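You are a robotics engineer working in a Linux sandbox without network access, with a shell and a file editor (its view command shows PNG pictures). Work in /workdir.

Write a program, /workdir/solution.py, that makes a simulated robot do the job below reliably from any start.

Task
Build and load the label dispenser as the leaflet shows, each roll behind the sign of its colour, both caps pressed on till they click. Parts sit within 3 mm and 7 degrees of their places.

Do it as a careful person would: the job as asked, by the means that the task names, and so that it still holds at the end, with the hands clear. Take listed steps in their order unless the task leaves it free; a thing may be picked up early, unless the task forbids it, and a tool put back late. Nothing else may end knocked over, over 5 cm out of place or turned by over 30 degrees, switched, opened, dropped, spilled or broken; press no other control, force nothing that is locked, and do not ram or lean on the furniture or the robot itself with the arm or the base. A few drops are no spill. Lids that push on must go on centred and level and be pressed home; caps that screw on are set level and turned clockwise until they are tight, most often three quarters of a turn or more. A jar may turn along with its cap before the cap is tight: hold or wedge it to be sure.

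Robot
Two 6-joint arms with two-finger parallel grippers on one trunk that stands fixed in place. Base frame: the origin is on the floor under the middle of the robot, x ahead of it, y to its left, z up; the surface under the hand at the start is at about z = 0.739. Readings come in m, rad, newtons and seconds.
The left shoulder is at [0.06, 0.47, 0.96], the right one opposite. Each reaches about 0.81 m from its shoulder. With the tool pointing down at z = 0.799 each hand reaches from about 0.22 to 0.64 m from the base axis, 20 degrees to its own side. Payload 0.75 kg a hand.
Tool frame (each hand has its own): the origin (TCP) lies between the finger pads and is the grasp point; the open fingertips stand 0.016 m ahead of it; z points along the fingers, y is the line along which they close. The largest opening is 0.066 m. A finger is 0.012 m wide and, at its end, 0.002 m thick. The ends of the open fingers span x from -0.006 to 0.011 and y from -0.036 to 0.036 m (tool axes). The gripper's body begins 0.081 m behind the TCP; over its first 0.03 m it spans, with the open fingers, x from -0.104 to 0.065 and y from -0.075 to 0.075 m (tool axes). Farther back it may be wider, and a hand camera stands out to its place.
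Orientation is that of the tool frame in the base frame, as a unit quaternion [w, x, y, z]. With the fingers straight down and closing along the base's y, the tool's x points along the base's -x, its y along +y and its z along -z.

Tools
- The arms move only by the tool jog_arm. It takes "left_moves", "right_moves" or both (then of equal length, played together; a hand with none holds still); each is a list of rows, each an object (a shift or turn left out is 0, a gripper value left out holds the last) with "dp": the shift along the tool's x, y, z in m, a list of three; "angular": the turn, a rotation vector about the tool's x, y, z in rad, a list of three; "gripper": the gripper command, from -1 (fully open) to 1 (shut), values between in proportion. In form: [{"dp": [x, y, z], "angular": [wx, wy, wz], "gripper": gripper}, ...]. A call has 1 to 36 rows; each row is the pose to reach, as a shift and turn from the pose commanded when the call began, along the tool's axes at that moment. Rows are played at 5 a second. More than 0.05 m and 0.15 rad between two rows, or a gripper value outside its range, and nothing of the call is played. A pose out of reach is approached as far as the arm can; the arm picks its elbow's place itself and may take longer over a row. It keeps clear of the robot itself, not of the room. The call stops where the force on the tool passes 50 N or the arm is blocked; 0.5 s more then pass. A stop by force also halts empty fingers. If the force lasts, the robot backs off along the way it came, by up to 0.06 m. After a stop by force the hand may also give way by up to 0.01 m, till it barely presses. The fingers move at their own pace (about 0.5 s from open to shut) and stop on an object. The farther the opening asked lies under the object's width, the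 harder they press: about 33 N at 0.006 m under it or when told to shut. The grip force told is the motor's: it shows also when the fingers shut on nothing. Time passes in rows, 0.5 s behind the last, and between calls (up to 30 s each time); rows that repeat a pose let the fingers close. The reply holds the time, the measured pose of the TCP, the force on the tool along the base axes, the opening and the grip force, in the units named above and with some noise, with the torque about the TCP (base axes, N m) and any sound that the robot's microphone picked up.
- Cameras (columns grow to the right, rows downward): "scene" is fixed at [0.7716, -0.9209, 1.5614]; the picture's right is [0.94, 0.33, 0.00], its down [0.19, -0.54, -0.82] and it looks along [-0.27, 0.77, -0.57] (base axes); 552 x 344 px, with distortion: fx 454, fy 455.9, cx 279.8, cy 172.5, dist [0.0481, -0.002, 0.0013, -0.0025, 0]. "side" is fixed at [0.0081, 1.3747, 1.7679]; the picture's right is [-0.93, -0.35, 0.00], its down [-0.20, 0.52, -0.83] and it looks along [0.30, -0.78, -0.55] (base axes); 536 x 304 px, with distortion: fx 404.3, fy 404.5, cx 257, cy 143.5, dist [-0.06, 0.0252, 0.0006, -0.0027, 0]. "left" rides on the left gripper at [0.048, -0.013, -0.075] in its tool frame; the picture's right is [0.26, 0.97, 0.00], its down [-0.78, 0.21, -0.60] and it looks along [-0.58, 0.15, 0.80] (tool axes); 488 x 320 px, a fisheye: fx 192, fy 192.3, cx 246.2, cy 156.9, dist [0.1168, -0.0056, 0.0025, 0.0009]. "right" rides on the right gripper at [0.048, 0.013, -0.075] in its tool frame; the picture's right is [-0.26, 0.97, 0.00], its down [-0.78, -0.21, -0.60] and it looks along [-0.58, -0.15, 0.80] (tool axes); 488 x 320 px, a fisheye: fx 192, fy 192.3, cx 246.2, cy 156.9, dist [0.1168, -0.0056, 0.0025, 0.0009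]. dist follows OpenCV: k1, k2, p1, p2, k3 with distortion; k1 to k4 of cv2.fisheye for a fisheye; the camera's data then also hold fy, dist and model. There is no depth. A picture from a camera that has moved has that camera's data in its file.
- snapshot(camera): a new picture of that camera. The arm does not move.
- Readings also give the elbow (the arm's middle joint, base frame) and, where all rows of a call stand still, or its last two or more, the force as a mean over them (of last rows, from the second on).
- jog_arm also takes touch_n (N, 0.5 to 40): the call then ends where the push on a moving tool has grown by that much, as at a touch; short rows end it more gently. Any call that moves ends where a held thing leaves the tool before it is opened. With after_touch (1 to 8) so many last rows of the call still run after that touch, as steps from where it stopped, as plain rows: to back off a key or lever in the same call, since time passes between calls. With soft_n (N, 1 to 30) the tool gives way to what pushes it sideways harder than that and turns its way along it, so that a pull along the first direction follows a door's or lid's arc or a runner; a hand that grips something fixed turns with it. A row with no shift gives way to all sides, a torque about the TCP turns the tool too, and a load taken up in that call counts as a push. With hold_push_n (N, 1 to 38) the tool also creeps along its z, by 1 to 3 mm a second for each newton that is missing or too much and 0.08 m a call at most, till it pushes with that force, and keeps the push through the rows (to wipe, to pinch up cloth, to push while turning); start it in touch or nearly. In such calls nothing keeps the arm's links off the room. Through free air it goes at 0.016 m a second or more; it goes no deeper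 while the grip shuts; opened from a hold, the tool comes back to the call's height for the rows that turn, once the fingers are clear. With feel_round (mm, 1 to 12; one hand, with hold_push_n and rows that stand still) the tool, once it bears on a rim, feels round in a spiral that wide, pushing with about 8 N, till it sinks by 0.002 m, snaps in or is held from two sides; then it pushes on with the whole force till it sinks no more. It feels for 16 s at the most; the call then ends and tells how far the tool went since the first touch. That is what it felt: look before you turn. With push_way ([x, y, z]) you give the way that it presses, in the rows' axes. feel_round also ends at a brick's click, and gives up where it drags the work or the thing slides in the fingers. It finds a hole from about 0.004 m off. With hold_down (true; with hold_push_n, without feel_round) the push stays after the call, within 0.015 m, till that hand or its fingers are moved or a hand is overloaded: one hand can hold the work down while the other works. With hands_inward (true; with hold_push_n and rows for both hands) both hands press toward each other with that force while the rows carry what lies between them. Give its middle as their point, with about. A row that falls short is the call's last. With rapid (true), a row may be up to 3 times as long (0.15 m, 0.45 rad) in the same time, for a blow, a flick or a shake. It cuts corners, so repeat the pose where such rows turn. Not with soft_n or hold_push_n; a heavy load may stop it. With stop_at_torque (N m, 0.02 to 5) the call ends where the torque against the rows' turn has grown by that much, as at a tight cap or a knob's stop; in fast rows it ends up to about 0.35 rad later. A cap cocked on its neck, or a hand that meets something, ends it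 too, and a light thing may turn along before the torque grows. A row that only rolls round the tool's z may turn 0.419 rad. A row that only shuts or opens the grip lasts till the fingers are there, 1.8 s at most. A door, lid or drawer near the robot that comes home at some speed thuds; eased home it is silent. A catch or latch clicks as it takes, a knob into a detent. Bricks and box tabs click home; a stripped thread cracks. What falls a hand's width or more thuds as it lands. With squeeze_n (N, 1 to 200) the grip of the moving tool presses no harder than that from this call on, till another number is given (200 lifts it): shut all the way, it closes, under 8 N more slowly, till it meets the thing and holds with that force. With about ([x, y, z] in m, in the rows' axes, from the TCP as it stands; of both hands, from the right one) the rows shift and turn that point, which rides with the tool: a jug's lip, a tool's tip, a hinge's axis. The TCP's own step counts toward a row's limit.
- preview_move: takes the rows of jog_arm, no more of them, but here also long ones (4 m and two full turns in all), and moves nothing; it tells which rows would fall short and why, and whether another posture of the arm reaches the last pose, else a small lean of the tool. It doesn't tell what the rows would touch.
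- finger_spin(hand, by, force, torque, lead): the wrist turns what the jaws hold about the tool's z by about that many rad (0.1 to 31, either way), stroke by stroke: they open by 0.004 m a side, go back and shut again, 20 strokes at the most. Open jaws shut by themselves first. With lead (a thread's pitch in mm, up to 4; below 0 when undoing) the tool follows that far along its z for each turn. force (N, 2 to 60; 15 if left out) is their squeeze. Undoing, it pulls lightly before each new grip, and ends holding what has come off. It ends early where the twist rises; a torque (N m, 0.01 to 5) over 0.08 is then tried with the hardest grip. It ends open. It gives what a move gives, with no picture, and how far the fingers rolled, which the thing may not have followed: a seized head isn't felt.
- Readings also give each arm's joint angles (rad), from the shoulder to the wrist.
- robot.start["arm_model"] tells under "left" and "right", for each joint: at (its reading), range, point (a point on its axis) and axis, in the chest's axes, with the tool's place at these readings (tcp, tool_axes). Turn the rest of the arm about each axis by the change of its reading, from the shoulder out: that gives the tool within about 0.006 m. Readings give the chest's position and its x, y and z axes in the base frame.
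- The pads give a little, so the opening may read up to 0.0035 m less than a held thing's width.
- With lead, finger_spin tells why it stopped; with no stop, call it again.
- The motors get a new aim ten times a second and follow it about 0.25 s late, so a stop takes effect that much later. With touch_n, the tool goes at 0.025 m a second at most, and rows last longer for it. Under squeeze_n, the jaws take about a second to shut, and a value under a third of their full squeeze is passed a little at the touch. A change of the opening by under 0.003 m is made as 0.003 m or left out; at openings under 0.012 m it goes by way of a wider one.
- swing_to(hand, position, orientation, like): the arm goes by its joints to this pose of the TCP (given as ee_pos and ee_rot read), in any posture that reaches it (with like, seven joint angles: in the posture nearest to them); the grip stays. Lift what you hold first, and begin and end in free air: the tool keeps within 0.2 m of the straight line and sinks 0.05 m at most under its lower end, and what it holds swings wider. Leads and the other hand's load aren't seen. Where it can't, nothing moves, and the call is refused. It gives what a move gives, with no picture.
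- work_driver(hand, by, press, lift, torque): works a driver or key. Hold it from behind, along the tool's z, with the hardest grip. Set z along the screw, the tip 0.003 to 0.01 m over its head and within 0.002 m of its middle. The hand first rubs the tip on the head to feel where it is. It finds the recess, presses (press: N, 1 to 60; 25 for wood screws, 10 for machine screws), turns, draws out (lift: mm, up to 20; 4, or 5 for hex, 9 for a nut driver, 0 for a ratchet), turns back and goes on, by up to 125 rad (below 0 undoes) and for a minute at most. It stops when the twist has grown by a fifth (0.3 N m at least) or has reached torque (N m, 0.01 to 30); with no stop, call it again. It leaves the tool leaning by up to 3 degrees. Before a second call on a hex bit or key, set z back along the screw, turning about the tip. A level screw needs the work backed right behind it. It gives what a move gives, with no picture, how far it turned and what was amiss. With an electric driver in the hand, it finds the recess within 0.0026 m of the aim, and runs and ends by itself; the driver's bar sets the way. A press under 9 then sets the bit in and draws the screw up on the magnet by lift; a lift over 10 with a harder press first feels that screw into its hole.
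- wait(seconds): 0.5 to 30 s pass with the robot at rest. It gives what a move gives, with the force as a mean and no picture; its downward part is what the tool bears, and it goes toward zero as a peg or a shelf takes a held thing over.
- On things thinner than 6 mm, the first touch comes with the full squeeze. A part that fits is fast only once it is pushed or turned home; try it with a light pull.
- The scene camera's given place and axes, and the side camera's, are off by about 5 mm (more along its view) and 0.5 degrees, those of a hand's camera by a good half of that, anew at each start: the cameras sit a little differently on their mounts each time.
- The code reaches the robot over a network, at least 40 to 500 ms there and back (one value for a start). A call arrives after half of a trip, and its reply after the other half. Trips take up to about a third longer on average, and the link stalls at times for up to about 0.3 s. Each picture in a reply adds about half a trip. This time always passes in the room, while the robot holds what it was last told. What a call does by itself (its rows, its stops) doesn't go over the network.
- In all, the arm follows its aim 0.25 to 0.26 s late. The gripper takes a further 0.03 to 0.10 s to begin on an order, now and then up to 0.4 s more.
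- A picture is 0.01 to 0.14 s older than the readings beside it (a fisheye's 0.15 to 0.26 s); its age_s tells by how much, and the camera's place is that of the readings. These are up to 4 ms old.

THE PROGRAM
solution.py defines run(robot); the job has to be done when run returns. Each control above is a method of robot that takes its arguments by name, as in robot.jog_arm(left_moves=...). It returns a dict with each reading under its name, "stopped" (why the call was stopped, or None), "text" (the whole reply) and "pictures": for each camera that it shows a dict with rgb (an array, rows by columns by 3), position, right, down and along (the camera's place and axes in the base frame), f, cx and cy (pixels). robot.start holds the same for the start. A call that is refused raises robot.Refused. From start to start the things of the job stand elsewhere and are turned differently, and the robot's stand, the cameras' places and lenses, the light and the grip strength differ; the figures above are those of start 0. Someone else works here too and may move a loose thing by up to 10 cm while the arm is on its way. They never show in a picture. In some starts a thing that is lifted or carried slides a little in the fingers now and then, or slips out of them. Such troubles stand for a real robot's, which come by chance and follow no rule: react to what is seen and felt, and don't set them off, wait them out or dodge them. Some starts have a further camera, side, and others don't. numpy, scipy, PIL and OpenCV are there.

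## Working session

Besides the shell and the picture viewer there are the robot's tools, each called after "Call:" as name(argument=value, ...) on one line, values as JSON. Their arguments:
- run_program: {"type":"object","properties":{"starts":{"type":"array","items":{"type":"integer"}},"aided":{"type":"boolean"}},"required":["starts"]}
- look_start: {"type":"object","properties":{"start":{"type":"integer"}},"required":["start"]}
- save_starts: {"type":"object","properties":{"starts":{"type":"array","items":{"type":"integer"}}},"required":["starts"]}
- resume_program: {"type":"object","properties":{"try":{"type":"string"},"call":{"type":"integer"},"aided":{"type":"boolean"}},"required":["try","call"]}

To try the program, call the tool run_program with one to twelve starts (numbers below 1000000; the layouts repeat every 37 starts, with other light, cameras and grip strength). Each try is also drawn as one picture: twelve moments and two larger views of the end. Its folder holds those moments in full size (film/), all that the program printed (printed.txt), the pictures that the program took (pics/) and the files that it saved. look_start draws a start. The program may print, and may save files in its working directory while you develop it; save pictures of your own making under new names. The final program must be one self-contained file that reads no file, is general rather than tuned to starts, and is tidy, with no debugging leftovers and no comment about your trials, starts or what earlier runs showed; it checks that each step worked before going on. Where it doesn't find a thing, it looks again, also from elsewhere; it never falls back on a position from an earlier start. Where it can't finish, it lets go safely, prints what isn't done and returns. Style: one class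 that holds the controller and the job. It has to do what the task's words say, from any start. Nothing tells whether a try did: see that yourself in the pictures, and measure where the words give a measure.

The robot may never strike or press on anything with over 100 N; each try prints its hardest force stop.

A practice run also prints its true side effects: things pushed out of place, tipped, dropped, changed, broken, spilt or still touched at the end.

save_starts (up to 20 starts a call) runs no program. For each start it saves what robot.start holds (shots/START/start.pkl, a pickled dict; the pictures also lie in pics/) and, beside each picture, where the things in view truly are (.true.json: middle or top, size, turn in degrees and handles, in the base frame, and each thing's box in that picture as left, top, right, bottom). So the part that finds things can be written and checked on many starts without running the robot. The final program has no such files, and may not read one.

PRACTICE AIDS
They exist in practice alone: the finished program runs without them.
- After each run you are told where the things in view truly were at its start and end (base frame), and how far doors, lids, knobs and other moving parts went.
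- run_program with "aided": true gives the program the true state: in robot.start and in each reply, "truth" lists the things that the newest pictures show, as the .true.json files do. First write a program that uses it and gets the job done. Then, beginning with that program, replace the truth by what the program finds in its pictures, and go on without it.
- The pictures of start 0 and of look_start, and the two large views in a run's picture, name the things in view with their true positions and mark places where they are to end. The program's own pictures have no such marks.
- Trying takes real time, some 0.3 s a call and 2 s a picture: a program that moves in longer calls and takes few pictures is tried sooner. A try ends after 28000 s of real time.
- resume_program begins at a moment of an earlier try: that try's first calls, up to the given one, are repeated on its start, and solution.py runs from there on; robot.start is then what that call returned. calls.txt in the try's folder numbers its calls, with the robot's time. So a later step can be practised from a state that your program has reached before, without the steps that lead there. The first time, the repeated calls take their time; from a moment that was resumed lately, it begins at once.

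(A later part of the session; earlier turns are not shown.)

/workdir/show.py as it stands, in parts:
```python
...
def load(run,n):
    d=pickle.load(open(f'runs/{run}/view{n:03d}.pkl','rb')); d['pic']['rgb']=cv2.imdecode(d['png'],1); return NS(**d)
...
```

```bash
cd /workdir && cat kit.py kin.py; cat dev.py devrun.py dropper.py st.py tr.sh
```

```text
from kin import *
# ---------------------------------------------------------------- the kit
# The board's frame: origin on the middle of its top, x away from the robot, y to the robot's left.
GREY, TABLE, WOOD, DARK_WOOD = (132, 135, 135), (75, 115, 92), (165, 140, 100), (100, 85, 60)
SLATE, BLACK, WHITE, STEEL, RUBBER = (50, 57, 66), (8, 8, 10), (185, 185, 175), (185, 186, 188), (44, 45, 46)
COLOURS = dict(red=(170, 55, 58), yellow=(185, 157, 45), green=(58, 128, 68))
LANES = dict(red=60, yellow=0, green=-60)
SLOTS = (90, 30, -30, -90)
RACK = (192.5, 237.5, 282.5, 327.5)
DOWN = pose(w=(0, np.pi, 0))
PINCH = np.array([2.5, 0, 9])

def about(middle, half):
    return middle - half, middle + half

BOARD = [box((-900, 900), (-1200, 1200), (-40, -12), TABLE, edges=''),
         box((-150, 150), (-390, 390), (-12, 0), GREY, DARK_WOOD),
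         box((17, 133), (175, 345), (0, 10), WOOD),
         *(box(about(75, 50.6), about(y, 3), (10, 10.02), RUBBER, edges='') for y in RACK),
         *(box(about(40 + s * 90.7, 3.6), (-134.3, 134.3), (0, 6), WOOD) for s in (-1, 1)),
         *(box((-47, 127), about(s * 130.7, 3.6), (0, 6), WOOD) for s in (-1, 1)),
         *(box((-120, -20), about(y, 4), (0, 16), WOOD) for y in (180, 340)),
         *(box(about(-105, 18), about(y, 3.8), (0, 8), WOOD) for y in (-65, 65)),
         *(box(about(-20 + s * 5.4, 1.5), about(y, 22), (0, 8), WOOD) for y in (-190, -265, -340) for s in (-1, 1)),
         *(box(about(-20, 3.9), about(y + s * 20.5, 1.5), (0, 8), WOOD) for y in (-190, -265, -340) for s in (-1, 1)),
         *(box(about(85 + x, 4.5), about(y, 20), (0, abs(x) / 2 - 5), WOOD, edges='')
           for y in (-180, -265, -350) for x in (-25, -16, 16, 25))]
BASE = [box((-85, 85), (-125, 125), (0, 18), SLATE),
        *(box(about(24, 50.6), about(y, 3), (18, 18.02), BLACK) for y in SLOTS),
        *(cylinder(2, (-64, y), 11, (18, 28), SLATE, (30, 34, 40)) for y in (-98, 98)),
        *(cylinder(2, (-64, y), 3, (28, 49), STEEL, (130, 130, 130)) for y in (-98, 98))]
FOREARM = [cylinder(2, (0, 0), 38, (-330, 30), RUBBER, edges='')]
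FOREARM_POINTS = surface(FOREARM, 20)
DECK = [box((-400, 185), (-650, 650), (0, 835), BLACK), box((-400, 60), (-250, 250), (0, 1500), BLACK)]
LEAFLET = [box((178, 400), (-600, 600), (-12, 330), WHITE)]

def grasps(axis, width, points, angles):
    """Tool poses in a part's frame that pinch it along an axis at points, leaning by angles from above."""
    out = []
    for point, angle, flip in product(points, np.radians(angles), (0, 1)):
        T = pose(point, np.eye(3)[axis] * angle) @ pose(w=(0, 0, np.pi * (flip + (axis == 0) / 2)))
        out.append((T @ DOWN @ pose(-PINCH), width))
    return out

def spins(axis, count):
    return [pose(w=np.eye(3)[axis] * 2 * np.pi * k / count) for k in range(count)]

def kind(solids, grips, turns, middle, falls, rescues=(), drop=0, spares=(), **facts):
    """A kind of part.

    turns are its symmetries, middle its centre of mass, weight in N. Its seat is depth deep and leaves it play
    in the six motions; it is let go from the height drop. spares are places to set it down on the way.
    falls are the tilts about x and y, in degrees, at which it may come to lie, and rescues are grips for then."""
    return NS(solids=solids, grasps=np.array([g for g, _ in grips]), widths=np.array([w for _, w in grips]), rescues=rescues,
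              turns=np.array(turns), middle=np.array(middle, float), drop=drop, spares=spares,
              tilts=poses(0, np.radians([(x, y, 0) for x, y in [(0, 0), *falls]])), **facts)

LEANS = np.arange(-75, 76, 5)
DIVIDER = kind([box((-50, 50), (-2.6, 2.6), (0, 39.3), WHITE),
                *(box(about(x, half - bevel), (-2.6, 2.6), (39.3, 51 + bevel), WHITE, edges=edges)
                  for x, half in ((-41.3, 8.7), (0, 19.5), (41.3, 8.7)) for bevel, edges in ((0, 'z'), (4, 'xy')))],
               grasps(1, 5, [(x, 0, z) for x, z in ((-42, 45), (-40, 33), (-20, 33), (0, 38), (20, 33), (40, 33), (42, 45))], LEANS),
               spins(2, 2), middle=(0, 0, 26), weight=0.35, depth=12, play=(0.2, 0.15, 0.03, 0.03, 0.001, 0.002),
               falls=[(0, -6), (0, 6)] + [(s * a, 0) for s in (-1, 1) for a in (30, 45, 60, 78, 90, 103)],
               rescues=[(pose((0, 0, 27.5), (s * np.pi / 2, 0, 0)) @ T, width) for s in (-1, 1)
                        for T, width in grasps(1, 55, [(x, 0, z) for x in (-10, 10) for z in (5, 8)], range(-30, 31, 15))])
ROLLER = kind([cylinder(1, (0, 0), 6, (-95, 95), STEEL, (150, 152, 155), edges=''),
               *(cylinder(1, (0, 0), 8.8, (s * 95.3, s * 103.9), RUBBER) for s in (-1, 1))],
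              grasps(0, 12, [(0, y, 0) for y in (-18, -9, 0, 9, 18)], LEANS[1::2]),
              spins(1, 24), middle=(0, 0, 0), weight=1.0, depth=16, play=(0.3, 2, 0.05, 0.001, 0.001, 0.002),
              falls=[(a, 0) for a in (-12, -8, -4, 4, 8, 12)],
              drop=6, spares=[('base', pose((-2, 0, 51.1))), ('base', pose((-40, 0, 27)))])
BAR = kind([box((-11.9, 11.9), (-109.8, 109.8), (0, 12), STEEL),
            *(cylinder(2, (0, y), 4.6, (12, 12.02), (30, 30, 30)) for y in (-98, 98)),
            *(box((-3.8, 3.8), about(y, 18.7), (12, 12.02), (110, 112, 115)) for y in LANES.values())],
           grasps(0, 24, [(0, y, 7) for y in (-20, -10, 0, 10, 20)], LEANS),
           spins(2, 1), middle=(0, 0, 6), weight=1.0, depth=21, play=(1, 1, 0.03, 0.001, 0.001, 0.008),
           falls=[(a, 0) for a in (-8, -4, 4, 8)])
CAP = kind([cylinder(2, (0, 0), 9.4, (0, 16), (27, 28, 29), RUBBER), cylinder(2, (0, 0), 7.3, (16, 18), (27, 28, 29), RUBBER)],
           grasps(0, 19, [(0, 0, 13)], LEANS),
           spins(2, 24), middle=(0, 0, 9), weight=0.05, depth=9, play=(1, 1, 1, 0.001, 0.001, 0.001), falls=[(90, 0), (0, 90)])
ROLLS = {name: kind([cylinder(1, (0, 0), 34.5, (-23, 23), colour, (205, 205, 200)),
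                     cylinder(1, (0, 0), 34.52, (-20.9, 20.9), colour),
                     cylinder(1, (0, 0), 12.7, (-23.02, 23.02), (55, 40, 25))], grasps(1, 46, [(0, 0, 28)], LEANS[1::2]),
                    spins(1, 36), middle=(0, 0, 0), weight=1.2, depth=16, play=(0.4, 2, 0.4, 0.002, 0.001, 0.005),
                    falls=[(-8, 0), (8, 0)], drop=4)
         for name, colour in COLOURS.items()}
SIGNS = {name: kind([box((-3, 3), (-18, 18), (0, 35), colour)],
                    grasps(0, 6, [(0, -13, 29), (0, 0, 25), (0, 13, 29)], LEANS) + grasps(1, 36, [(0, 0, 26)], LEANS),
                    spins(2, 1), middle=(0, 0, 17), weight=0.6, depth=9, play=(0.5, 0.5, 0.1, 0.005, 0.05, 0.02),
                    falls=[(0, 75), (0, 90), (0, 105), (0, -15), (0, 15), (-12, 0), (12, 0)],
                    rescues=grasps(1, 36, [(x, 0, z) for x in (-5, -8) for z in (19, 27)], range(-105, -30, 10)))
         for name, colour in COLOURS.items()}
# Poses of the shut fingers with their lowest corner just over the middle of a cap.
PRESSES = np.array([pose((0, 0, 19), (0, a, 0)) @ DOWN @ pose((5 * np.sign(a) - 3.3, 0, -18)) for a in np.radians(LEANS[5:-5])])

def parts_list():
    """The parts in the leaflet's order: name, kind, place in the kit, what it goes on, and where on that."""
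    parts = [(f'divider {k + 1}', DIVIDER, (75, RACK[k], 0), 'base', (24, y, 6)) for k, y in enumerate(SLOTS[::-1])]
    parts += [('far roller', ROLLER, (-98, 260, 16), 'base', (50, 0, 51.1)),
              ('near roller', ROLLER, (-42, 260, 16), 'base', (-2, 0, 51.1)),
              ('guide bar', BAR, (-105, 0, 8), 'base', (-64, 0, 28)),
              ('left cap', CAP, (-100, -200, 0), 'base', (-64, 98, 40)),
              ('right cap', CAP, (-100, -270, 0), 'base', (-64, -98, 40))]
    parts += [(f'{c} roll', ROLLS[c], (85, y, 34.5), 'base', (24, LANES[c], 81.6))
              for c, y in (('yellow', -350), ('red', -265), ('green', -180))]
    parts += [(f'{c} sign', SIGNS[c], (-20, y, 0), 'guide bar', (0, LANES[c], 3))
              for c, y in (('red', -340), ('yellow', -190), ('green', -265))]
    return parts

# ---------------------------------------------------------------- room to move
@lru_cache(None)
def gripper(opening):
    """The gripper at an opening in whole mm, as blocks and as points on them."""
    fingers = []
    for (z1, z0), side in product(zip(SLICES, SLICES[1:]), (-1, 1)):
        x0, x1, _, y1 = finger(0.7 * z0 + 0.3 * z1)
        fingers.append(box((x0, x1), (side * opening / 2, side * (opening / 2 + y1)), (z0, z1), RUBBER, edges=''))
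    body = [box((-35, 35), (-75, 75), (-135, -81), RUBBER, edges=''),
            box((-104, -35), (-35, 35), (-150, -81), RUBBER, edges=''),
            box((35, 65), (-32, 32), (-111, -72), RUBBER, edges=''),
            box((-35, 35), (-35, 35), (-235, -135), RUBBER, edges='')]
    return NS(solids=fingers + body, points=np.r_[surface(fingers, 6), surface(body, 11)])

def clearance(P, bodies, limit=12.0):
    """The least distance, up to limit, from points to (solids, pose) bodies."""
    for solids, T in bodies:
        Q = (P - T[:3, 3]) @ T[:3, :3]
        lo, hi = Q.min(0), Q.max(0)
        for s in solids:
            if max(*(s.lo - hi), *(lo - s.hi)) < limit:
                off = np.abs(Q - (s.lo + s.hi) / 2)
                d = off - (s.hi - s.lo) / 2
                if s.axis is not None:
                    d = np.c_[d[:, s.axis], np.hypot(off[:, s.axis - 1], off[:, s.axis - 2]) - s.radius]
                limit = min(limit, (np.linalg.norm(np.maximum(d, 0), axis=1) + np.minimum(d.max(1), 0)).min())
    return limit

@lru_cache(None)
def meetings():
    """Poses between the arms, in the base frame but for their height, at which a part may change hands."""
    return np.array([pose((x, 0, 0), (0, 0, yaw)) @ pose(w=(roll, 0, 0)) @ pose(w=(0, pitch, 0)) for x, yaw, roll, pitch in
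                     product((310, 370), (-0.3, 0, 0.3), (-0.3, 0, 0.3), np.arange(24) * np.pi / 12)])

@lru_cache(None)
def viewpoints(side):
    """Places on one side of a point, with the tool's axes, from which a hand's camera sees it past the fingers."""
    return np.array([pose(w=(0, 0, -side * bearing)) @ pose(w=(0, rise - np.pi / 2, 0)) @ pose((0, 0, distance), (np.pi, 0, 0))
                     @ pose(w=(0, 0, roll)) @ pose(w=(0, 0.26, 0)) for bearing, rise, distance, roll in
                     product(np.arange(0.1, 1.7, 0.3), (0.4, 0.55, 0.8, 1.15), (190, 230, 280), (-1.4, -0.7, 0, 0.7, 1.4))])
from vis import *
# ---------------------------------------------------------------- the arms
SHOULDER = np.array([60.0, -470.0, 960.0])
MIRROR = np.diag([1.0, -1.0, 1.0, 1.0])
LIMITS = np.array([(-1.2, 2.0), (-1.2, 1.21), (0.42, 2.95), (-2.7, 2.7), (0.18, 2.17), (-3.02, 3.02)])
LINKS = [((0, 0, 0), 2), ((0, 0, 0), 1), ((60, 0, 300), 1), ((0, 0, 0), 2), ((0, 0, 300), 1), ((0, 0, 0), 2)]
STIFFNESS = np.array([200, 265, 227, 130, 130, 130]) * 1000.0
UPPER, FORE, HAND = np.hypot(60, 300), 300.0, 199.7

def chain(hand, q):
    """The tool's pose at joint angles q, and its six motions (base axes, about the TCP) per joint."""
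    T, axes, points = pose(SHOULDER), [], []
    for (shift, axis), angle in zip(LINKS, q):
        T = T @ pose(shift, angle * np.eye(3)[axis])
        axes.append(T[:3, axis])
        points.append(T[:3, 3])
    T = T @ pose((0, 0, HAND))
    J = np.c_[np.cross(axes, T[:3, 3] - points), axes].T
    if hand == 'left':
        return MIRROR @ T @ MIRROR, J * np.array([1, -1, 1, -1, 1, -1])[:, None]
    return T, J

def joints(hand, T, reach=np.inf):
    """The elbow-up joint angles for poses of the tool; where the wrist lies beyond reach, the arm points toward it."""
    if hand == 'left':
        T = MIRROR @ T @ MIRROR
    x, y, z = np.moveaxis(T[..., :3, 3] - HAND * T[..., :3, 2] - SHOULDER, -1, 0)
    span = np.sqrt(x * x + y * y + z * z)
    lean, waist = np.arccos(z / span), np.arctan2(y, x)
    span = np.minimum(span, reach)
    a = lean - np.arccos(np.clip((UPPER ** 2 + span ** 2 - FORE ** 2) / (2 * UPPER * span), -1, 1))
    b = lean + np.arccos(np.clip((FORE ** 2 + span ** 2 - UPPER ** 2) / (2 * FORE * span), -1, 1))
    shoulder = a - np.arctan2(60, 300)
    forearm = Rotation.from_euler('yz', np.stack([b, waist], -1).reshape(-1, 2))
    R = forearm.inv().as_matrix().reshape(T[..., :3, :3].shape) @ T[..., :3, :3]
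    return np.stack([waist, shoulder, b - shoulder, np.arctan2(R[..., 1, 2], R[..., 0, 2]),
                     np.arccos(np.clip(R[..., 2, 2], -1, 1)), np.arctan2(R[..., 2, 1], -R[..., 2, 0])], -1)

def awkwardness(q):
    """A cost for joint angles near their limits."""
    margin = np.minimum(q - LIMITS[:, 0], LIMITS[:, 1] - q)
    cost = 2.5 * shortfall(margin, (0.2, 0.12, 0.6, 0.4, 0.4, 0.25)) + 12 * shortfall(margin, (0.05, 0.03, 0.35, 0.1, 0.1, 0.08))
    return np.where(margin.min(-1) > 0, cost.sum(-1), np.inf)

def lag(q):
    """How far the joints stay behind their command: the sag's share, and the friction's to either side."""
    reach = UPPER * np.sin(q[1] + 0.2) + FORE * np.sin(q[1] + q[2])
    return np.array([0, -0.039 * reach, -7.5, 0, -1, 0]) / 1000, np.array([1.8, 0.028 * reach, 3.3, 0.8, 1, 0.8]) / 1000

def read_pose(reply, hand):
    w, x, y, z = reply[hand + '_ee_rot']
    return pose(np.array(reply[hand + '_ee_pos']) * 1000, Rotation.from_quat([x, y, z, w]).as_rotvec())
import sys; sys.path.insert(0,'/workdir')
import job, vis, time, pickle, traceback
from job import *
np.set_printoptions(suppress=True,linewidth=200,precision=1)
def f6(d): return f'[{d[0]:.1f} {d[1]:.1f} {d[2]:.1f} | {d[3]*1e3:.0f} {d[4]*1e3:.0f} {d[5]*1e3:.0f}]'
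class Spy:
    def __init__(s,r,d): s.r=r; s.truth=r.start.get('truth'); s.d=d
    def __getattr__(s,k): return getattr(s.r,k)
    def snapshot(s,**k):
        o=s.r.snapshot(**k); s.truth=o.get('truth'); s.d.calls+=1
        pickle.dump((s.d.calls,s.d.now['t'],k['camera'],s.truth,nudge(s.d.origin,s.d.errors[:6]),{n:t.pose for n,t in s.d.things.items()}),open('truth.pkl','ab')); return o
class Dev(Dispenser):
    def __init__(self,robot):
        self.n=0; self.calls=0; super().__init__(Spy(robot,self))
    def say(self,*a):
        print(f"{self.calls}",*a,file=open('log.txt','a'))
    def call(self,control,**kw):
        self.calls+=1; w=[self.width(a) for a in self.arms]
        try: super().call(control,**kw)
        finally:
            for l in self.now['text'].split('\n'):
                if not l.startswith(('t:','left_','right_','chest','left joints allow','right joints allow','stops so far')) and l.strip(): self.say('TEXT',l[:200])
            if self.now['stopped']: self.say('STOPPED',self.now['stopped'])
            for a,w0 in zip(self.arms,w):
                if a.part and abs(self.width(a)-w0)>1.2: self.say('WIDTH',a.name,f'{w0:.1f} -> {self.width(a):.1f}')
    def sync(self,arm):
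        T=arm.command; super().sync(arm); self.say('SYNC',arm.name,arm.synced,'q',np.array2string(arm.q,precision=2),'wrist',apply(arm.command,(0,0,-HAND)).round(),'tcp',arm.command[:3,3].round(),'other',self.other(arm).command[:3,3].round())
    def look(self,arm):
        before=self.tool(arm); v=super().look(arm); self.n+=1; v.n=self.n
        self.say(f'  look {self.n}',arm.name[0],v.fit.seen,round(v.fit.match,2),f6(twist(inv(before)@self.tool(arm))),'base',f6(twist(self.things['base'].pose)-[40,0,0,0,0,0]),f'w {self.width(arm):.1f}')
        v.keep=dict(pic={k:x for k,x in v.pic.items() if k!='rgb'},png=cv2.imencode('.png',v.pic['rgb'])[1],hand=arm.name,mount=arm.mount,width=self.width(arm),truth=self.robot.truth,t=self.now['t'],call=self.calls,sights=[])
        self.keep(v); return v
    def keep(self,v):
        if not hasattr(v,'keep'): return
        held=[a.part.name for a in self.arms if a.part]
        pickle.dump(dict(v.keep,camera=v.camera,state={n:t.pose for n,t in self.things.items()},held=held[0] if held else None,tools=[(self.tool(a),self.width(a)) for a in self.arms],origin=nudge(self.origin,self.errors[:6])),open(f'view{v.n:03d}.pkl','wb'))
    def fit(self,views,part,start,frame,spread,reach):
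        f=super().fit(views,part,start,frame,spread,reach); self.fits=getattr(self,'fits',[])[-1:]+[f'{f.seen} {f.match:.2f} {f6(f.twists[0])}']
        if hasattr(views[-1],'keep'): views[-1].keep['sights'].append((part.name,start,frame,spread,[v.n for v in views if hasattr(v,'n')]))
        return f
    def sight(self,views,part,frame,spread):
        ok=super().sight(views,part,frame,spread); self.say('    sight',part.name,ok>.5,*self.fits,'at',f6(twist(part.pose)))
        for v in views: self.keep(v)
        return ok
    def settle(self,arm,T,within,tries=3):
        t=[]; line=self.line
        off=lambda: f6(np.r_[self.tool(arm)[:3,3]-T[:3,3],twist(self.tool(arm)@inv(T))[3:]])
        t.append(off())
        def spy(*a,**k): line(*a,**k); t.append(off())
        self.line=spy
        try: return super().settle(arm,T,within,tries)
        finally: del self.line; self.say('    settle',*t)
    def route(self,part):
        t=time.process_time(); p=super().route(part); o=f'plan {part.name} {time.process_time()-t:.1f}s cost {p.cost:.1f}'
        if p.cost<np.inf: o+=f' {p.arm.name} at {apply(p.grasp,PINCH)} dir {(part.pose@p.grasp)[:2,2]*57} cam {(part.pose@p.grasp)[2,:3]@(48,0,-75):.0f}'+(f' HANDOVER {apply(p.second,PINCH)}' if p.taker else '')+' SPARE'*(not p.final)
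        self.say(o); return p
    def traced(self,tag,f,arm,goal):
        t=[]; play=self.play; part=arm.part
        def spy(a,path,**k):
            play(a,path,**k); T=self.tool(a,path[-1]); t.append(f"{'P%.0f_'%k['push'] if 'push' in k else ''}{(T@part.hold)[2,3]-goal[2,3]:.0f}:({part.pose[0,3]-goal[0,3]:.1f} {part.pose[1,3]-goal[1,3]:.1f} {part.pose[2,3]-goal[2,3]:.1f} F{self.now[arm.name+'_wrist_force'][2]:.0f})")
        self.play=spy
        try: return f(arm,goal)
        finally: del self.play; self.say(tag,*t,f6(twist(part.pose@inv(goal))).split('|')[1])
    def lower(self,arm,goal): return self.traced('  LOWER',super().lower,arm,goal)
    def press(self,part):
        t=[]; play=self.play
        def spy(a,path,*r,**k):
            play(a,path,*r,**k)
            if k.get('learn')==False: t.append(f"{a.name[0]}{k.get('push',0)}:{(apply(self.tool(a),(3.3,0,18))-part.pose[:3,3]).round(1)}F{self.now[a.name+'_wrist_force'][2]:.0f}")
        self.play=spy
        try: return super().press(part)
        finally: del self.play; self.say('  PRESS',*t[:1],*t[-3:-1])
    def release(self,arm):
        t=[]; send=self.send; y=lambda: f'{self.tool(arm)[1,3]-y0:.1f}'; y0=self.tool(arm)[1,3]-self.misfit(arm.part,self.target(arm.part))[0][1]; n=arm.part.name; t.append(y())
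        def spy(*a,**k): send(*a,**k); t.append(y())
        self.send=spy
        try: super().release(arm)
        finally: del self.send; self.say('  RELEASE',n,*t)
    def examine(self,arm): self.say('EXAMINE'); super().examine(arm)
    def sunk(self,part,goal,slack):
        r=super().sunk(part,goal,slack); self.say('  SUNK',r,f6(np.r_[self.misfit(part,goal)])); return r
    def check(self,views,part,seat):
        r=super().check(views,part,seat); self.say('  SEAT',part.name,self.placed(part,1.8),*self.fits)
        for v in views: self.keep(v)
        return r
    def take(self,arm,part,grasp,width):
        super().take(arm,part,grasp,width)
        if part.holder: self.say('  TOOK',part.name,f'w {self.width(arm):.1f}','slip',f6(twist(inv(part.hold)@inv(grasp))))
    def confirm(self,views,part,cands,*a):
        r=super().confirm(views,part,cands,*a); self.say('  SEEK',part.name,'held' if part.holder else 'loose',r,[v.n for v in views],[round(float(s),1) for _,s in cands[:3]],'mid',apply(part.pose,part.kind.middle),f6(twist(part.pose)).split('|')[1])
        for v in views: self.keep(v)
        return r
    def way(self,arm,T,opening):
        w=super().way(arm,T,opening); self.merit=w.merit; return w
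    def travel(self,arm,T,opening=None):
        try: super().travel(arm,T,opening)
        finally:
            if self.merit<-8: self.say('  TIGHT',arm.name,round(self.merit),T[:3,3])
    def vantage(self,arm,*a):
        c,t=self.calls,time.process_time(); super().vantage(arm,*a); self.say('  vantage' if self.calls>c else '  NOVANTAGE',arm.name,self.tool(arm)[:3,3],f'{time.process_time()-t:.1f}s')
    def advance(self,part):
        self.save()
        try: super().advance(part)
        except Exception as e: self.say('TROUBLE',repr(e),traceback.format_exc() if type(e) is not Setback else ''); raise
    def inspect(self):
        self.save(); self.say('INSPECT'); super().inspect(); self.say('INSPECTED',[p.name for p in self.parts if not p.done])
    def save(self):
        st={k:v for k,v in self.__dict__.items() if k not in('robot','now')}
        w=[a.window for a in self.arms]
        for a in self.arms: a.window=NS(free=a.window.free.astype(np.uint8),pic={k:x for k,x in a.window.pic.items() if k!='rgb'})
        pickle.dump(st,open(f'state_{self.calls}.pkl','wb'))
        for a,x in zip(self.arms,w): a.window=x
    @classmethod
    def load(cls,robot,path):
        d=cls.__new__(cls); d.__dict__.update(pickle.load(open(path,'rb'))); d.robot,d.now=Spy(robot,d),robot.start
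        for name,kind,_,anchor,place in parts_list(): d.things[name].kind,d.things[name].solids,d.things[name].place=kind,kind.solids,pose(place)
        for name,_,start,*_ in parts_list(): d.things[name].home=pose(start)
        return d
import sys; sys.path.insert(0,'/workdir')
from dev import *
def run(robot):
    if robot.start['t']>1: d=Dev.load(robot,'/workdir/runs/'+open('/workdir/resume.txt').read().strip()); d.survey=lambda:0
    else: d=Dev(robot)
    d.work(); d.robot.snapshot(camera='scene'); print('cpu',round(time.process_time()))
import sys; sys.path.insert(0,'/workdir')
from dev import *
class Dropper(Dev):
    """the whole job, with some parts let go on purpose early in their first lift"""
    def line(self,arm,T,**how):
        part=arm.part
        if part and not hasattr(part,'tried') and abs(T[2,3]-self.tool(arm)[2,3]-55)<.01:
            part.tried=True
            if self.rng.random()<(.5 if 'sign' in part.name else .25):
                h=self.rng.uniform(8,40); super().line(arm,pose((0,0,h))@self.tool(arm),pace=6)
                arm.part=None; self.grip(arm,min(part.width+3,66)); super().line(arm,pose((0,0,h))@T,pace=10); self.say('DROP',part.name,round(h),apply(part.pose,part.kind.middle))
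                arm.part=part; return self.grip(arm,0)
        super().line(arm,T,**how)
def run(robot):
    d=Dropper(robot); d.rng=np.random.default_rng(int(robot.start['left_ee_pos'][0]*1e4)); d.work(); d.robot.snapshot(camera='scene')
from dev import *
from data import start
np.set_printoptions(suppress=True,precision=2,linewidth=200)
def state(run,n):
    s=int(run.split('start')[1]); st=dict(start(s%37)); d=Dev.load(NS(start=st),f'runs/{run}/state_{n}.pkl'); d.say=lambda *a:print(*a)
    for a in d.arms: st[a.name+'_gripper_width']=(a.part.width-1 if a.part else a.opening)/1000; a.window.free=a.window.free.astype(np.float32)
    return d
#!/bin/bash
# tr.sh RUN : troubles of all tries in a run
cd /workdir; grep -H -e TROUBLE -e SEEK -e TIGHT -e NOVANT -e TEXT -e EXAMINE -e 'INSPECTED \[.[a-z]' -e "SUNK False" -e "SEAT.*False" -e DROP runs/$1*/log.txt | sed 's/runs.[0-9]*_start//; s/.log.txt//; s/  */ /g; s/Setback//' | grep -v "heard: snap" | cut -c1-${W:-130}
```

```bash
cd /workdir && ./tr.sh 023; E=1.7 python3 err.py 023
```

```text
0:28 DROP divider 1 14 [ 73.8 193. 35.6]
0:30 TROUBLE ('the divider 1 slipped out') 
0:37 SEEK divider 1 loose True [9, 10] [11.7, 10.9, 10.7] mid [ 75.2 192.7 26.4] 3 3 -11]
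0:79 DROP divider 2 14 [ 74.4 238.3 38.7]
0:81 TROUBLE ('the divider 2 slipped out') 
0:88 SEEK divider 2 loose True [24, 25] [6.8, 6.7, 5.8] mid [ 74.7 237.6 27. ] -5 -2 7]
0:222 DROP near roller 13 [-39.5 259.8 30.8]
0:224 TROUBLE ('the near roller slipped out') 
0:228 SEEK near roller loose True [72, 73] [8.2, 7.3, 7.1] mid [-41.4 259. 16.8] 8 -0 3]
0:588 DROP green sign 14 [ -20.2 -265.6 29.4]
0:590 TROUBLE ('the green sign slipped out') 
0:596 SEEK green sign loose True [185, 186] [2.4, 2.2, 2.1] mid [ -20.2 -265.9 16.2] -13 18 -1]
0:631 SEAT yellow roll False 192 0.79 [-1.0 2.7 1.3 | 1 -0 1] 184 0.81 [-1.3 2.7 1.7 | 2 -0 -1]
14:81 DROP divider 2 30 [ 71.8 238.3 51.6]
14:83 TROUBLE ('the divider 2 slipped out') 
14:90 SEEK divider 2 loose True [24, 25] [8.2, 7.7, 7.7] mid [ 74.2 237.4 31.1] 1 99 10]
14:149 DROP divider 3 23 [ 74. 282.4 48.3]
14:151 TROUBLE ('the divider 3 slipped out') 
14:157 SEEK divider 3 loose True [43, 44] [6.8, 6.4, 6.0] mid [ 74.3 282.7 26.9] -2 1 10]
14:200 SEEK divider 4 held False [59, 60] [14.5, 14.4, 14.3] mid [63.3 90.6 64.4] 25 -14 18]
14:226 DROP far roller 33 [-97.8 259.4 48.5]
14:228 TROUBLE ('the far roller slipped out') 
14:232 SEEK far roller loose True [69, 70] [7.2, 6.5, 5.7] mid [-97.7 259.5 16.6] 7 -0 -3]
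14:327 TROUBLE ('the left cap is not where it was') 
14:331 SEEK left cap loose True [105, 106] [7.1, 7.0, 7.0] mid [ -80. -254. 9.1] 0 -0 7]
14:365 TROUBLE ('the right cap is not where it was') 
14:369 SEEK right cap loose True [119, 120] [5.7, 5.5, 5.3] mid [ -84. -204. 9.8] 0 -0 -85]
14:378 DROP right cap 8 [ -83.5 -204.8 17.4]
14:380 TROUBLE ('the right cap slipped out') 
14:384 SEEK right cap loose True [123, 124] [6.9, 6.8, 6.8] mid [ -83.6 -204.4 9.3] -0 -0 99]
14:464 DROP red roll 9 [ 84.3 -264.2 43.1]
14:466 TROUBLE ('the red roll slipped out') 
14:471 SEEK red roll loose True [150, 151] [13.2, 12.3, 12.0] mid [ 84.7 -265.5 35.6] 11 -43 4]
14:474 TIGHT right -13 [ 84. -266.4 121.6]
14:608 DROP green sign 11 [ -19.1 -264.8 28.3]
14:610 TROUBLE ('the green sign slipped out') 
14:615 SEEK green sign loose True [198, 199] [3.0, 2.8, 2.7] mid [ -20.6 -264.6 16.4] 5 12 5]
17:80 DROP divider 2 40 [ 74.1 240.2 63.5]
17:82 TROUBLE ('the divider 2 slipped out') 
17:88 SEEK divider 2 loose True [24, 25] [16.7, 16.6, 16.6] mid [ 62.4 243.6 12.3] 1560 46 57]
17:88 TROUBLE ValueError('operands could not be broadcast together with shapes (514,) (434,) ') Traceback (most recent call last):
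21:64 DROP divider 2 30 [ 73.3 237.4 54.7]
21:66 TROUBLE ('the divider 2 slipped out') 
21:72 SEEK divider 2 loose True [20, 21] [9.9, 9.2, 8.9] mid [ 73.9 236.7 30.5] 1 104 -5]
21:117 DROP divider 3 30 [ 74.9 279.5 56. ]
21:119 TROUBLE ('the divider 3 slipped out') 
21:126 SEEK divider 3 loose True [35, 36] [14.0, 13.6, 13.5] mid [ 74.6 306.2 20.1] -51 1856 2521]
21:126 TROUBLE ValueError('operands could not be broadcast together with shapes (514,) (434,) ') Traceback (most recent call last)
22:166 SEEK far roller held False [56, 57] [9.9, 9.3, 9.0] mid [89.8 0.6 70.9] -29 -258 -8]
22:260 NOVANTAGE right [-193.6 -496.9 253. ] 2.6s
22:410 SEEK red roll held False [130, 131] [4.8, 4.1, 3.7] mid [ 67.4 61.3 118.1] -3 2100 10]
22:439 DROP green roll 35 [ 82.5 -181.1 64.3]
22:441 TROUBLE ('the green roll slipped out') 
22:447 SEEK green roll loose True [140, 141] [19.1, 18.4, 14.6] mid [ 85.7 -182.5 35. ] -7 0 -4]
22:496 TIGHT left -14 [-151.3 -7.4 210.1]
22:506 TIGHT right -14 [-192.7 -495.2 253.7]
22:538 DROP yellow sign 12 [ -21.9 -191.2 27.4]
22:540 TROUBLE ('the yellow sign slipped out') 
22:546 SEEK yellow sign loose True [170, 171] [1.9, 1.8, 1.5] mid [ -20.4 -190.6 16.7] -29 16 -3]
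23:61 DROP divider 2 32 [ 73.8 237. 55.6]
23:63 TROUBLE ('the divider 2 slipped out') 
23:69 SEEK divider 2 loose True [20, 21] [5.4, 5.1, 4.9] mid [ 76. 237.3 26.2] 1 -3 1]
23:276 DROP left cap 35 [-101.5 -200.8 43.2]
23:278 TROUBLE ('the left cap slipped out') 
23:284 SEEK left cap loose True [90, 91] [7.7, 7.7, 7.6] mid [-101.2 -200.8 9.4] 0 -0 278]
23:381 DROP yellow roll 37 [ 81. -351.9 65.2]
23:383 TROUBLE ('the yellow roll slipped out') 
23:388 SEEK yellow roll loose True [118, 119] [21.9, 16.6, 16.2] mid [ 85.9 -354.1 36.1] -2 -17 -11]
23:391 TIGHT right -22 [ 82.7 -353.9 123.1]
23:403 TIGHT left -12 [-43.1 -24.3 185.3]
23:453 TIGHT left -11 [-44.8 -26.4 182.9]
23:556 EXAMINE
23:560 SEEK yellow sign held False [175, 176] [5.2, 5.0, 4.9] mid [-79.5 -41.8 142.9] 2 -5 -4]
23:592 DROP green sign 24 [ -20.1 -264.9 40.5]
23:594 TROUBLE ('the green sign slipped out') 
23:600 SEEK green sign loose True [187, 188] [3.2, 2.9, 2.9] mid [ -20.1 -264.6 16.5] 18 3 -1]
24:32 SEEK divider 1 held False [10, 11] [3.5, 3.5, 3.5] mid [ 63.9 -91.8 69. ] -1 -8 -1]
24:395 DROP red roll 29 [ 82.1 -265.5 58.6]
24:397 TROUBLE ('the red roll slipped out') 
24:402 SEEK red roll loose True [125, 126] [18.6, 18.1, 14.5] mid [ 84.1 -266.2 35.3] -10 -2 -4]
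24:405 TIGHT right -12 [ 80. -265.3 121.7]
24:430 TIGHT left -12 [ 67.9 60.4 162.5]
24:617 SEAT divider 4 False 24 0.43 [0.0 -0.0 0.0 | 5 0 0] 24 0.57 [1.2 -0.1 -0.4 | -11 16 1]
25:49 SEEK divider 1 held False [14, 15] [9.6, 9.6, 9.5] mid [ 60.3 -88.9 61.2] -297 21 -3126]
25:119 DROP divider 3 34 [ 74.1 279.6 59.6]
25:121 TROUBLE ('the divider 3 slipped out') 
25:127 SEEK divider 3 loose True [37, 38] [13.9, 13.4, 17.8] mid [ 74.4 303.8 22.9] -1053 -14 0]
25:127 TROUBLE ValueError('operands could not be broadcast together with shapes (514,) (434,) ') Traceback (most recent call last)
023_start0 base [0.3 0.1 0.1] believed-true [ 0.1  0.2 -0.1]
  yellow roll [ 0.2  2.7 -0.1][-1.1  0.2  1.3]
023_start14 base [-0.4  0.2  0.1] believed-true [ 0.1 -0.1 -0.1]

023_start17 base [-0.1 -0.   0.1] believed-true [ 0.1  0.1 -0.1]
  divider 2 [ -1.2 272.  -21. ][10.7 -1.9 14.9]  divider 3 [ 10.8 252.2  -6. ][ 0.3  0.3 -0.1]  divider 4 [ 11.1 237.3  -6. ][-0.   0.2 -0.1]  far roller [-188.3  259.8  -35.6][0.4 0.2 0.4]  near roller [-80.2 259.7 -35.6][0.2 0.3 0.4]  guide bar [-81.4  -0.3 -20.5][0.5 0.4 0.4]  right cap [ -76.1 -171.5  -40.5][ 0.2 -0.5  0.4]  yellow roll [  21.4 -350.3  -47.1][-0.4  0.3 -0.1]  red roll [  20.7 -325.   -47.1][ 0.4  0.  -0.1]  green roll [  20.9 -119.8  -47.1][ 0.1 -0.2 -0.1]  red sign [   3.9 -399.5  -31. ][ 0.1 -0.5 -0.1]  yellow sign [   3.9 -190.1  -31. ][ 0.2  0.1 -0.1]  green sign [   4.4 -205.3  -31. ][-0.3  0.4 -0.1]
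023_start21 base [ 0.3 -0.3  0.1] believed-true [-0.3  0.3 -0.1]
  divider 3 [ 10.9 253.1  -6. ][ 0.  -0.3 -0.1]  divider 4 [ 10.5 241.1  -6. ][ 0.2 -3.3 -0.1]  far roller [-188.5  260.1  -35.6][0.3 0.2 0.4]  near roller [-80.5 260.7 -35.6][ 0.3 -0.4  0.4]  guide bar [-81.1  -0.2 -20.5][-0.2  0.5  0.4]  left cap [ -76.3 -298.1  -40.5][0.  0.5 0.4]  right cap [ -76.3 -172.1  -40.5][0.  0.5 0.4]  yellow roll [  21.1 -349.8  -47.1][-0.3  0.2 -0.1]  red roll [  20.6 -324.8  -47.1][ 0.1  0.2 -0.1]  green roll [  21.2 -119.8  -47.1][-0.5  0.1 -0.1]  red sign [   3.7 -399.9  -31. ][-0.   0.2 -0.1]  yellow sign [   3.4 -189.8  -31. ][ 0.3  0.2 -0.1]  green sign [   3.6 -204.8  -31. ][ 0.1  0.2 -0.1]
023_start22 base [-1.2  0.6 -0.1] believed-true [ 1.3 -0.1  0.1]
  far roller [ 1.2 -1.1 -0.6][0.1 0.2 0.7]
023_start23 base [ 0.4  0.6 -0.1] believed-true [-0.2 -0.4  0.1]

023_start24 base [ 0.1  0.2 -0.1] believed-true [-0.3 -0.1  0.1]

023_start25 base [-0.3  0.4  0.1] believed-true [ 0.2 -0.4 -0.1]
  divider 3 [ 11. 252.  -6.][ 0.6  0.  -0.1]  divider 4 [ 11.6 241.   -6. ][-0.3 -3.9 -0.1]  far roller [-187.8  259.5  -35.6][0.1 0.1 0.4]  near roller [-79.7 259.8 -35.6][ 0.1 -0.1  0.4]  guide bar [-81.1  -0.4 -20.5][ 0.4 -0.   0.4]  left cap [ -75.5 -298.6  -40.5][-0.2  0.3  0.4]  right cap [ -75.7 -172.7  -40.5][0.1 0.3 0.4]  yellow roll [  21.8 -350.6  -47.1][-0.5  0.3 -0.1]  red roll [  21.5 -325.6  -47.1][-0.2  0.2 -0.1]  green roll [  21.2 -120.5  -47.1][ 0.1  0.2 -0.1]  red sign [   4.1 -400.3  -31. ][ 0.3 -0.1 -0.1]  yellow sign [   4.9 -190.2  -31. ][-0.5 -0.2 -0.1]  green sign [   4.5 -205.2  -31. ][-0.1 -0.1 -0.1]
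```

```bash
cd /workdir && cat err.py show.py multi.py; python3 - <<'E'
import pickle
for s in (21,25,17):
    f=open(f'runs/023_start{s}/truth.pkl','rb'); L=[]
    try:
        while 1: L.append(pickle.load(f))
    except EOFError: pass
    print(s,L[-1][0])
    for t in L[-1][3]:
        if 'divid' in str(t.get('name')): print(t)
E
```

```text
# err.py RUN : true end poses relative to the places (gauge: the true base), beside what the program believed
import sys,pickle,glob
from job import *
np.set_printoptions(suppress=True,precision=1,linewidth=200)
def records(run):
    f=open(run+'/truth.pkl','rb'); out=[]
    while True:
        try: out.append(pickle.load(f))
        except EOFError: return out
NAME={'divider':'divider plate','roller':'roller','bar':'guide bar','cap':'push cap','roll':'sticker roll','sign':'lane sign'}
MID={'divider':27.5,'roller':0,'bar':6,'cap':9,'roll':0,'sign':17.5}
key=lambda n: 'divider' if 'div' in n else n.split()[-1]
def gauge(R):
    """true board frame from the parts at rest in the first records"""
    pts={}
    for _,_,_,truth,O,_ in R[:14]:
        for t in truth or []:
            p=np.array(t['centre'])*1000
            for n,k,s,*_ in parts_list():
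                if key(n) in('divider','sign','bar') and NAME[key(n)]==t['name'] and np.linalg.norm(apply(R[13][4],np.add(s,(0,0,MID[key(n)])))-p)<20: pts[n]=(np.add(s,(0,0,MID[key(n)])),p)
    A,B=(np.array([v[i] for v in pts.values()]) for i in (0,1)); a,b=A-A.mean(0),B-B.mean(0)
    yaw=np.arctan2((a[:,0]*b[:,1]-a[:,1]*b[:,0]).sum(),(a[:,:2]*b[:,:2]).sum())
    return pose(B.mean(0),(0,0,yaw))@pose(-A.mean(0))
if __name__=='__main__':
  for run in sorted(glob.glob(f'runs/{sys.argv[1]}*')):
    R=records(run); G=gauge(R); last={}
    for c,_,_,truth,O,state in R:
        for n,T in state.items():
            if n=='board': continue
            m=apply(T,(0,0,MID[key(n)] if n!='base' else 24.5))
            c_=[apply(inv(G),np.array(t['centre'])*1000) for t in truth or [] if t['name']==(NAME[key(n)] if n!='base' else 'dispenser base')]
            if c_:
                p=min(c_,key=lambda p:np.linalg.norm(p-m))
                if np.linalg.norm(p-m)<20:
                    last[n]=(p,m)
                    if len(sys.argv)>2 and sys.argv[2]==n and int(sys.argv[3])<=c<=int(sys.argv[4]): print(c,p,m-p)
    if len(sys.argv)>2: continue
    b=last['base'][0]-(0,0,24.5); o=f'{run[5:]} base {b-(40,0,0)} believed-true {last["base"][1]-last["base"][0]}\n'
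    for n,k,s,anchor,place in parts_list():
        if n in last:
            want=b+place+(0,0,MID[key(n)])+(np.array((-64,0,28)) if anchor!='base' else 0)
            e=last[n][0]-want
            if np.linalg.norm(e)>float(__import__('os').environ.get('E',1.8)): o+=f'  {n} {e}{last[n][1]-last[n][0]}'
    print(o)
# show.py run n1 n2 ... : overlays of kept views -> v/a.png   (env S scale, C cols, R=1 raw, CROP=x0,y0,x1,y1 in flipped picture)
import sys,os,pickle,glob
from job import *
def load(run,n):
    d=pickle.load(open(f'runs/{run}/view{n:03d}.pkl','rb')); d['pic']['rgb']=cv2.imdecode(d['png'],1); return NS(**d)
SOL={'board':BOARD,'base':BASE,**{n:k.solids for n,k,*_ in parts_list()}}
def scene(d):
    view=make_view(d.pic,d.mount,d.width); view.camera=d.camera
    T,w=d.tools[d.hand=='left']
    view.others=[(gripper(round(w)).solids,T)]
    return view,[(SOL[n],T_) for n,T_ in d.state.items()]
def overlay(d,s,raw=False):
    view,bodies=scene(d)
    im=(255*(d.pic['rgb'][:,:,::-1]/255.)**.7).astype(np.uint8); im=cv2.resize(im,None,fx=s,fy=s,interpolation=cv2.INTER_CUBIC)
    for k,n in enumerate(d.state):
        if raw: break
        e=visible_edges(view,bodies,k)
        if not len(e.P): continue
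        uv=project(d.pic,apply(inv(d.camera)@bodies[k][1],e.P)); off,w=find_edges(*edge_profiles(view,uv,e.normal,e.contrast,2),2)
        for p,ok in zip(uv,(abs(off)<1)&(w>.3)):
            x,y=np.round((p+.5)*s-.5).astype(int); im[max(y,0):y+2,max(x,0):x+2]=((255,255,0) if n==d.held else (0,255,0)) if ok else (0,0,255)
    im=im[::-1,::-1].copy()
    if 'CROP' in os.environ:
        x0,y0,x1,y1=(int(int(v)*s) for v in os.environ['CROP'].split(',')); im=im[y0:y1,x0:x1].copy()
    return im
if __name__=='__main__':
    s=float(os.environ.get('S',1.5)); c=int(os.environ.get('C',2)); ims=[]
    for n in sys.argv[2:]:
        im=overlay(load(sys.argv[1],int(n)),s,'R' in os.environ); cv2.putText(im,n,(4,16),0,.6,(255,255,255),2); ims.append(im)
    while len(ims)%c: ims.append(ims[0]*0)
    cv2.imwrite('v/a.png',np.vstack([np.hstack(ims[i:i+c]) for i in range(0,len(ims),c)]))
# multi.py run:n:name ... : crops round a thing, raw beside overlay
import sys
from show import *
s=float(os.environ.get('S',2)); R=int(os.environ.get('H',70)); ims=[]
for a in sys.argv[1:]:
    run,n,name=a.split(':'); d=load(run,int(n)); kind={n:k for n,k,*_ in parts_list()}[name]
    u,v=project(d.pic,apply(inv(d.camera)@d.state[name],kind.middle)); x,y=int((487-u)*s),int((319-v)*s); r=int(R*s)
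    pair=[np.pad(overlay(d,s,raw),((4*r,4*r),(4*r,4*r),(0,0)))[y+3*r:y+5*r,x+4*r-int(r*.6):x+4*r+int(r*.6)] for raw in (True,False)]
    im=np.hstack(pair[:1 if "R" in os.environ else 2]).copy(); cv2.putText(im,a[-18:],(2,12),0,.4,(255,255,255)); ims.append(im)
c=int(os.environ.get('C',3))
while len(ims)%c: ims.append(ims[0]*0)
cv2.imwrite('v/a.png',np.vstack([np.hstack(ims[i:i+c]) for i in range(0,len(ims),c)]))
21 126
{'name': 'divider plate', 'centre': [0.492, 0.355, 0.789], 'size': [0.005, 0.1, 0.055], 'yaw': -92.0, 'tilt': 9, 'foot_top_z': [0.761, 0.816]}
{'name': 'divider plate', 'centre': [0.492, 0.328, 0.784], 'size': [0.005, 0.1, 0.055], 'yaw': -92.0, 'tilt': 62, 'foot_top_z': [0.769, 0.799]}
{'name': 'divider plate', 'centre': [0.471, -0.006, 0.795], 'size': [0.005, 0.1, 0.055], 'yaw': -92.0, 'tilt': 0, 'foot_top_z': [0.767, 0.822]}
{'name': 'divider plate', 'centre': [0.469, -0.065, 0.795], 'size': [0.005, 0.1, 0.055], 'yaw': -92.0, 'tilt': 0, 'foot_top_z': [0.767, 0.822]}
25 127
{'name': 'divider plate', 'centre': [0.469, 0.333, 0.776], 'size': [0.005, 0.1, 0.055], 'yaw': -88.0, 'tilt': 9, 'foot_top_z': [0.749, 0.804]}
{'name': 'divider plate', 'centre': [0.469, 0.305, 0.771], 'size': [0.005, 0.1, 0.055], 'yaw': -88.0, 'tilt': 62, 'foot_top_z': [0.756, 0.786]}
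{'name': 'divider plate', 'centre': [0.469, -0.029, 0.782], 'size': [0.005, 0.1, 0.055], 'yaw': -88.0, 'tilt': 0, 'foot_top_z': [0.754, 0.809]}
{'name': 'divider plate', 'centre': [0.471, -0.088, 0.782], 'size': [0.005, 0.1, 0.055], 'yaw': 92.0, 'tilt': 0, 'foot_top_z': [0.754, 0.809]}
17 88
{'name': 'divider plate', 'centre': [0.469, 0.293, 0.784], 'size': [0.005, 0.1, 0.055], 'yaw': -86.0, 'tilt': 0, 'foot_top_z': [0.756, 0.811]}
{'name': 'divider plate', 'centre': [0.472, 0.248, 0.784], 'size': [0.005, 0.1, 0.055], 'yaw': -86.0, 'tilt': 0, 'foot_top_z': [0.756, 0.811]}
{'name': 'divider plate', 'centre': [0.463, 0.207, 0.769], 'size': [0.005, 0.1, 0.055], 'yaw': -170.0, 'tilt': 90, 'foot_top_z': [0.766, 0.771]}
{'name': 'divider plate', 'centre': [0.489, -0.124, 0.79], 'size': [0.005, 0.1, 0.055], 'yaw': 94.0, 'tilt': 0, 'foot_top_z': [0.762, 0.817]}
```

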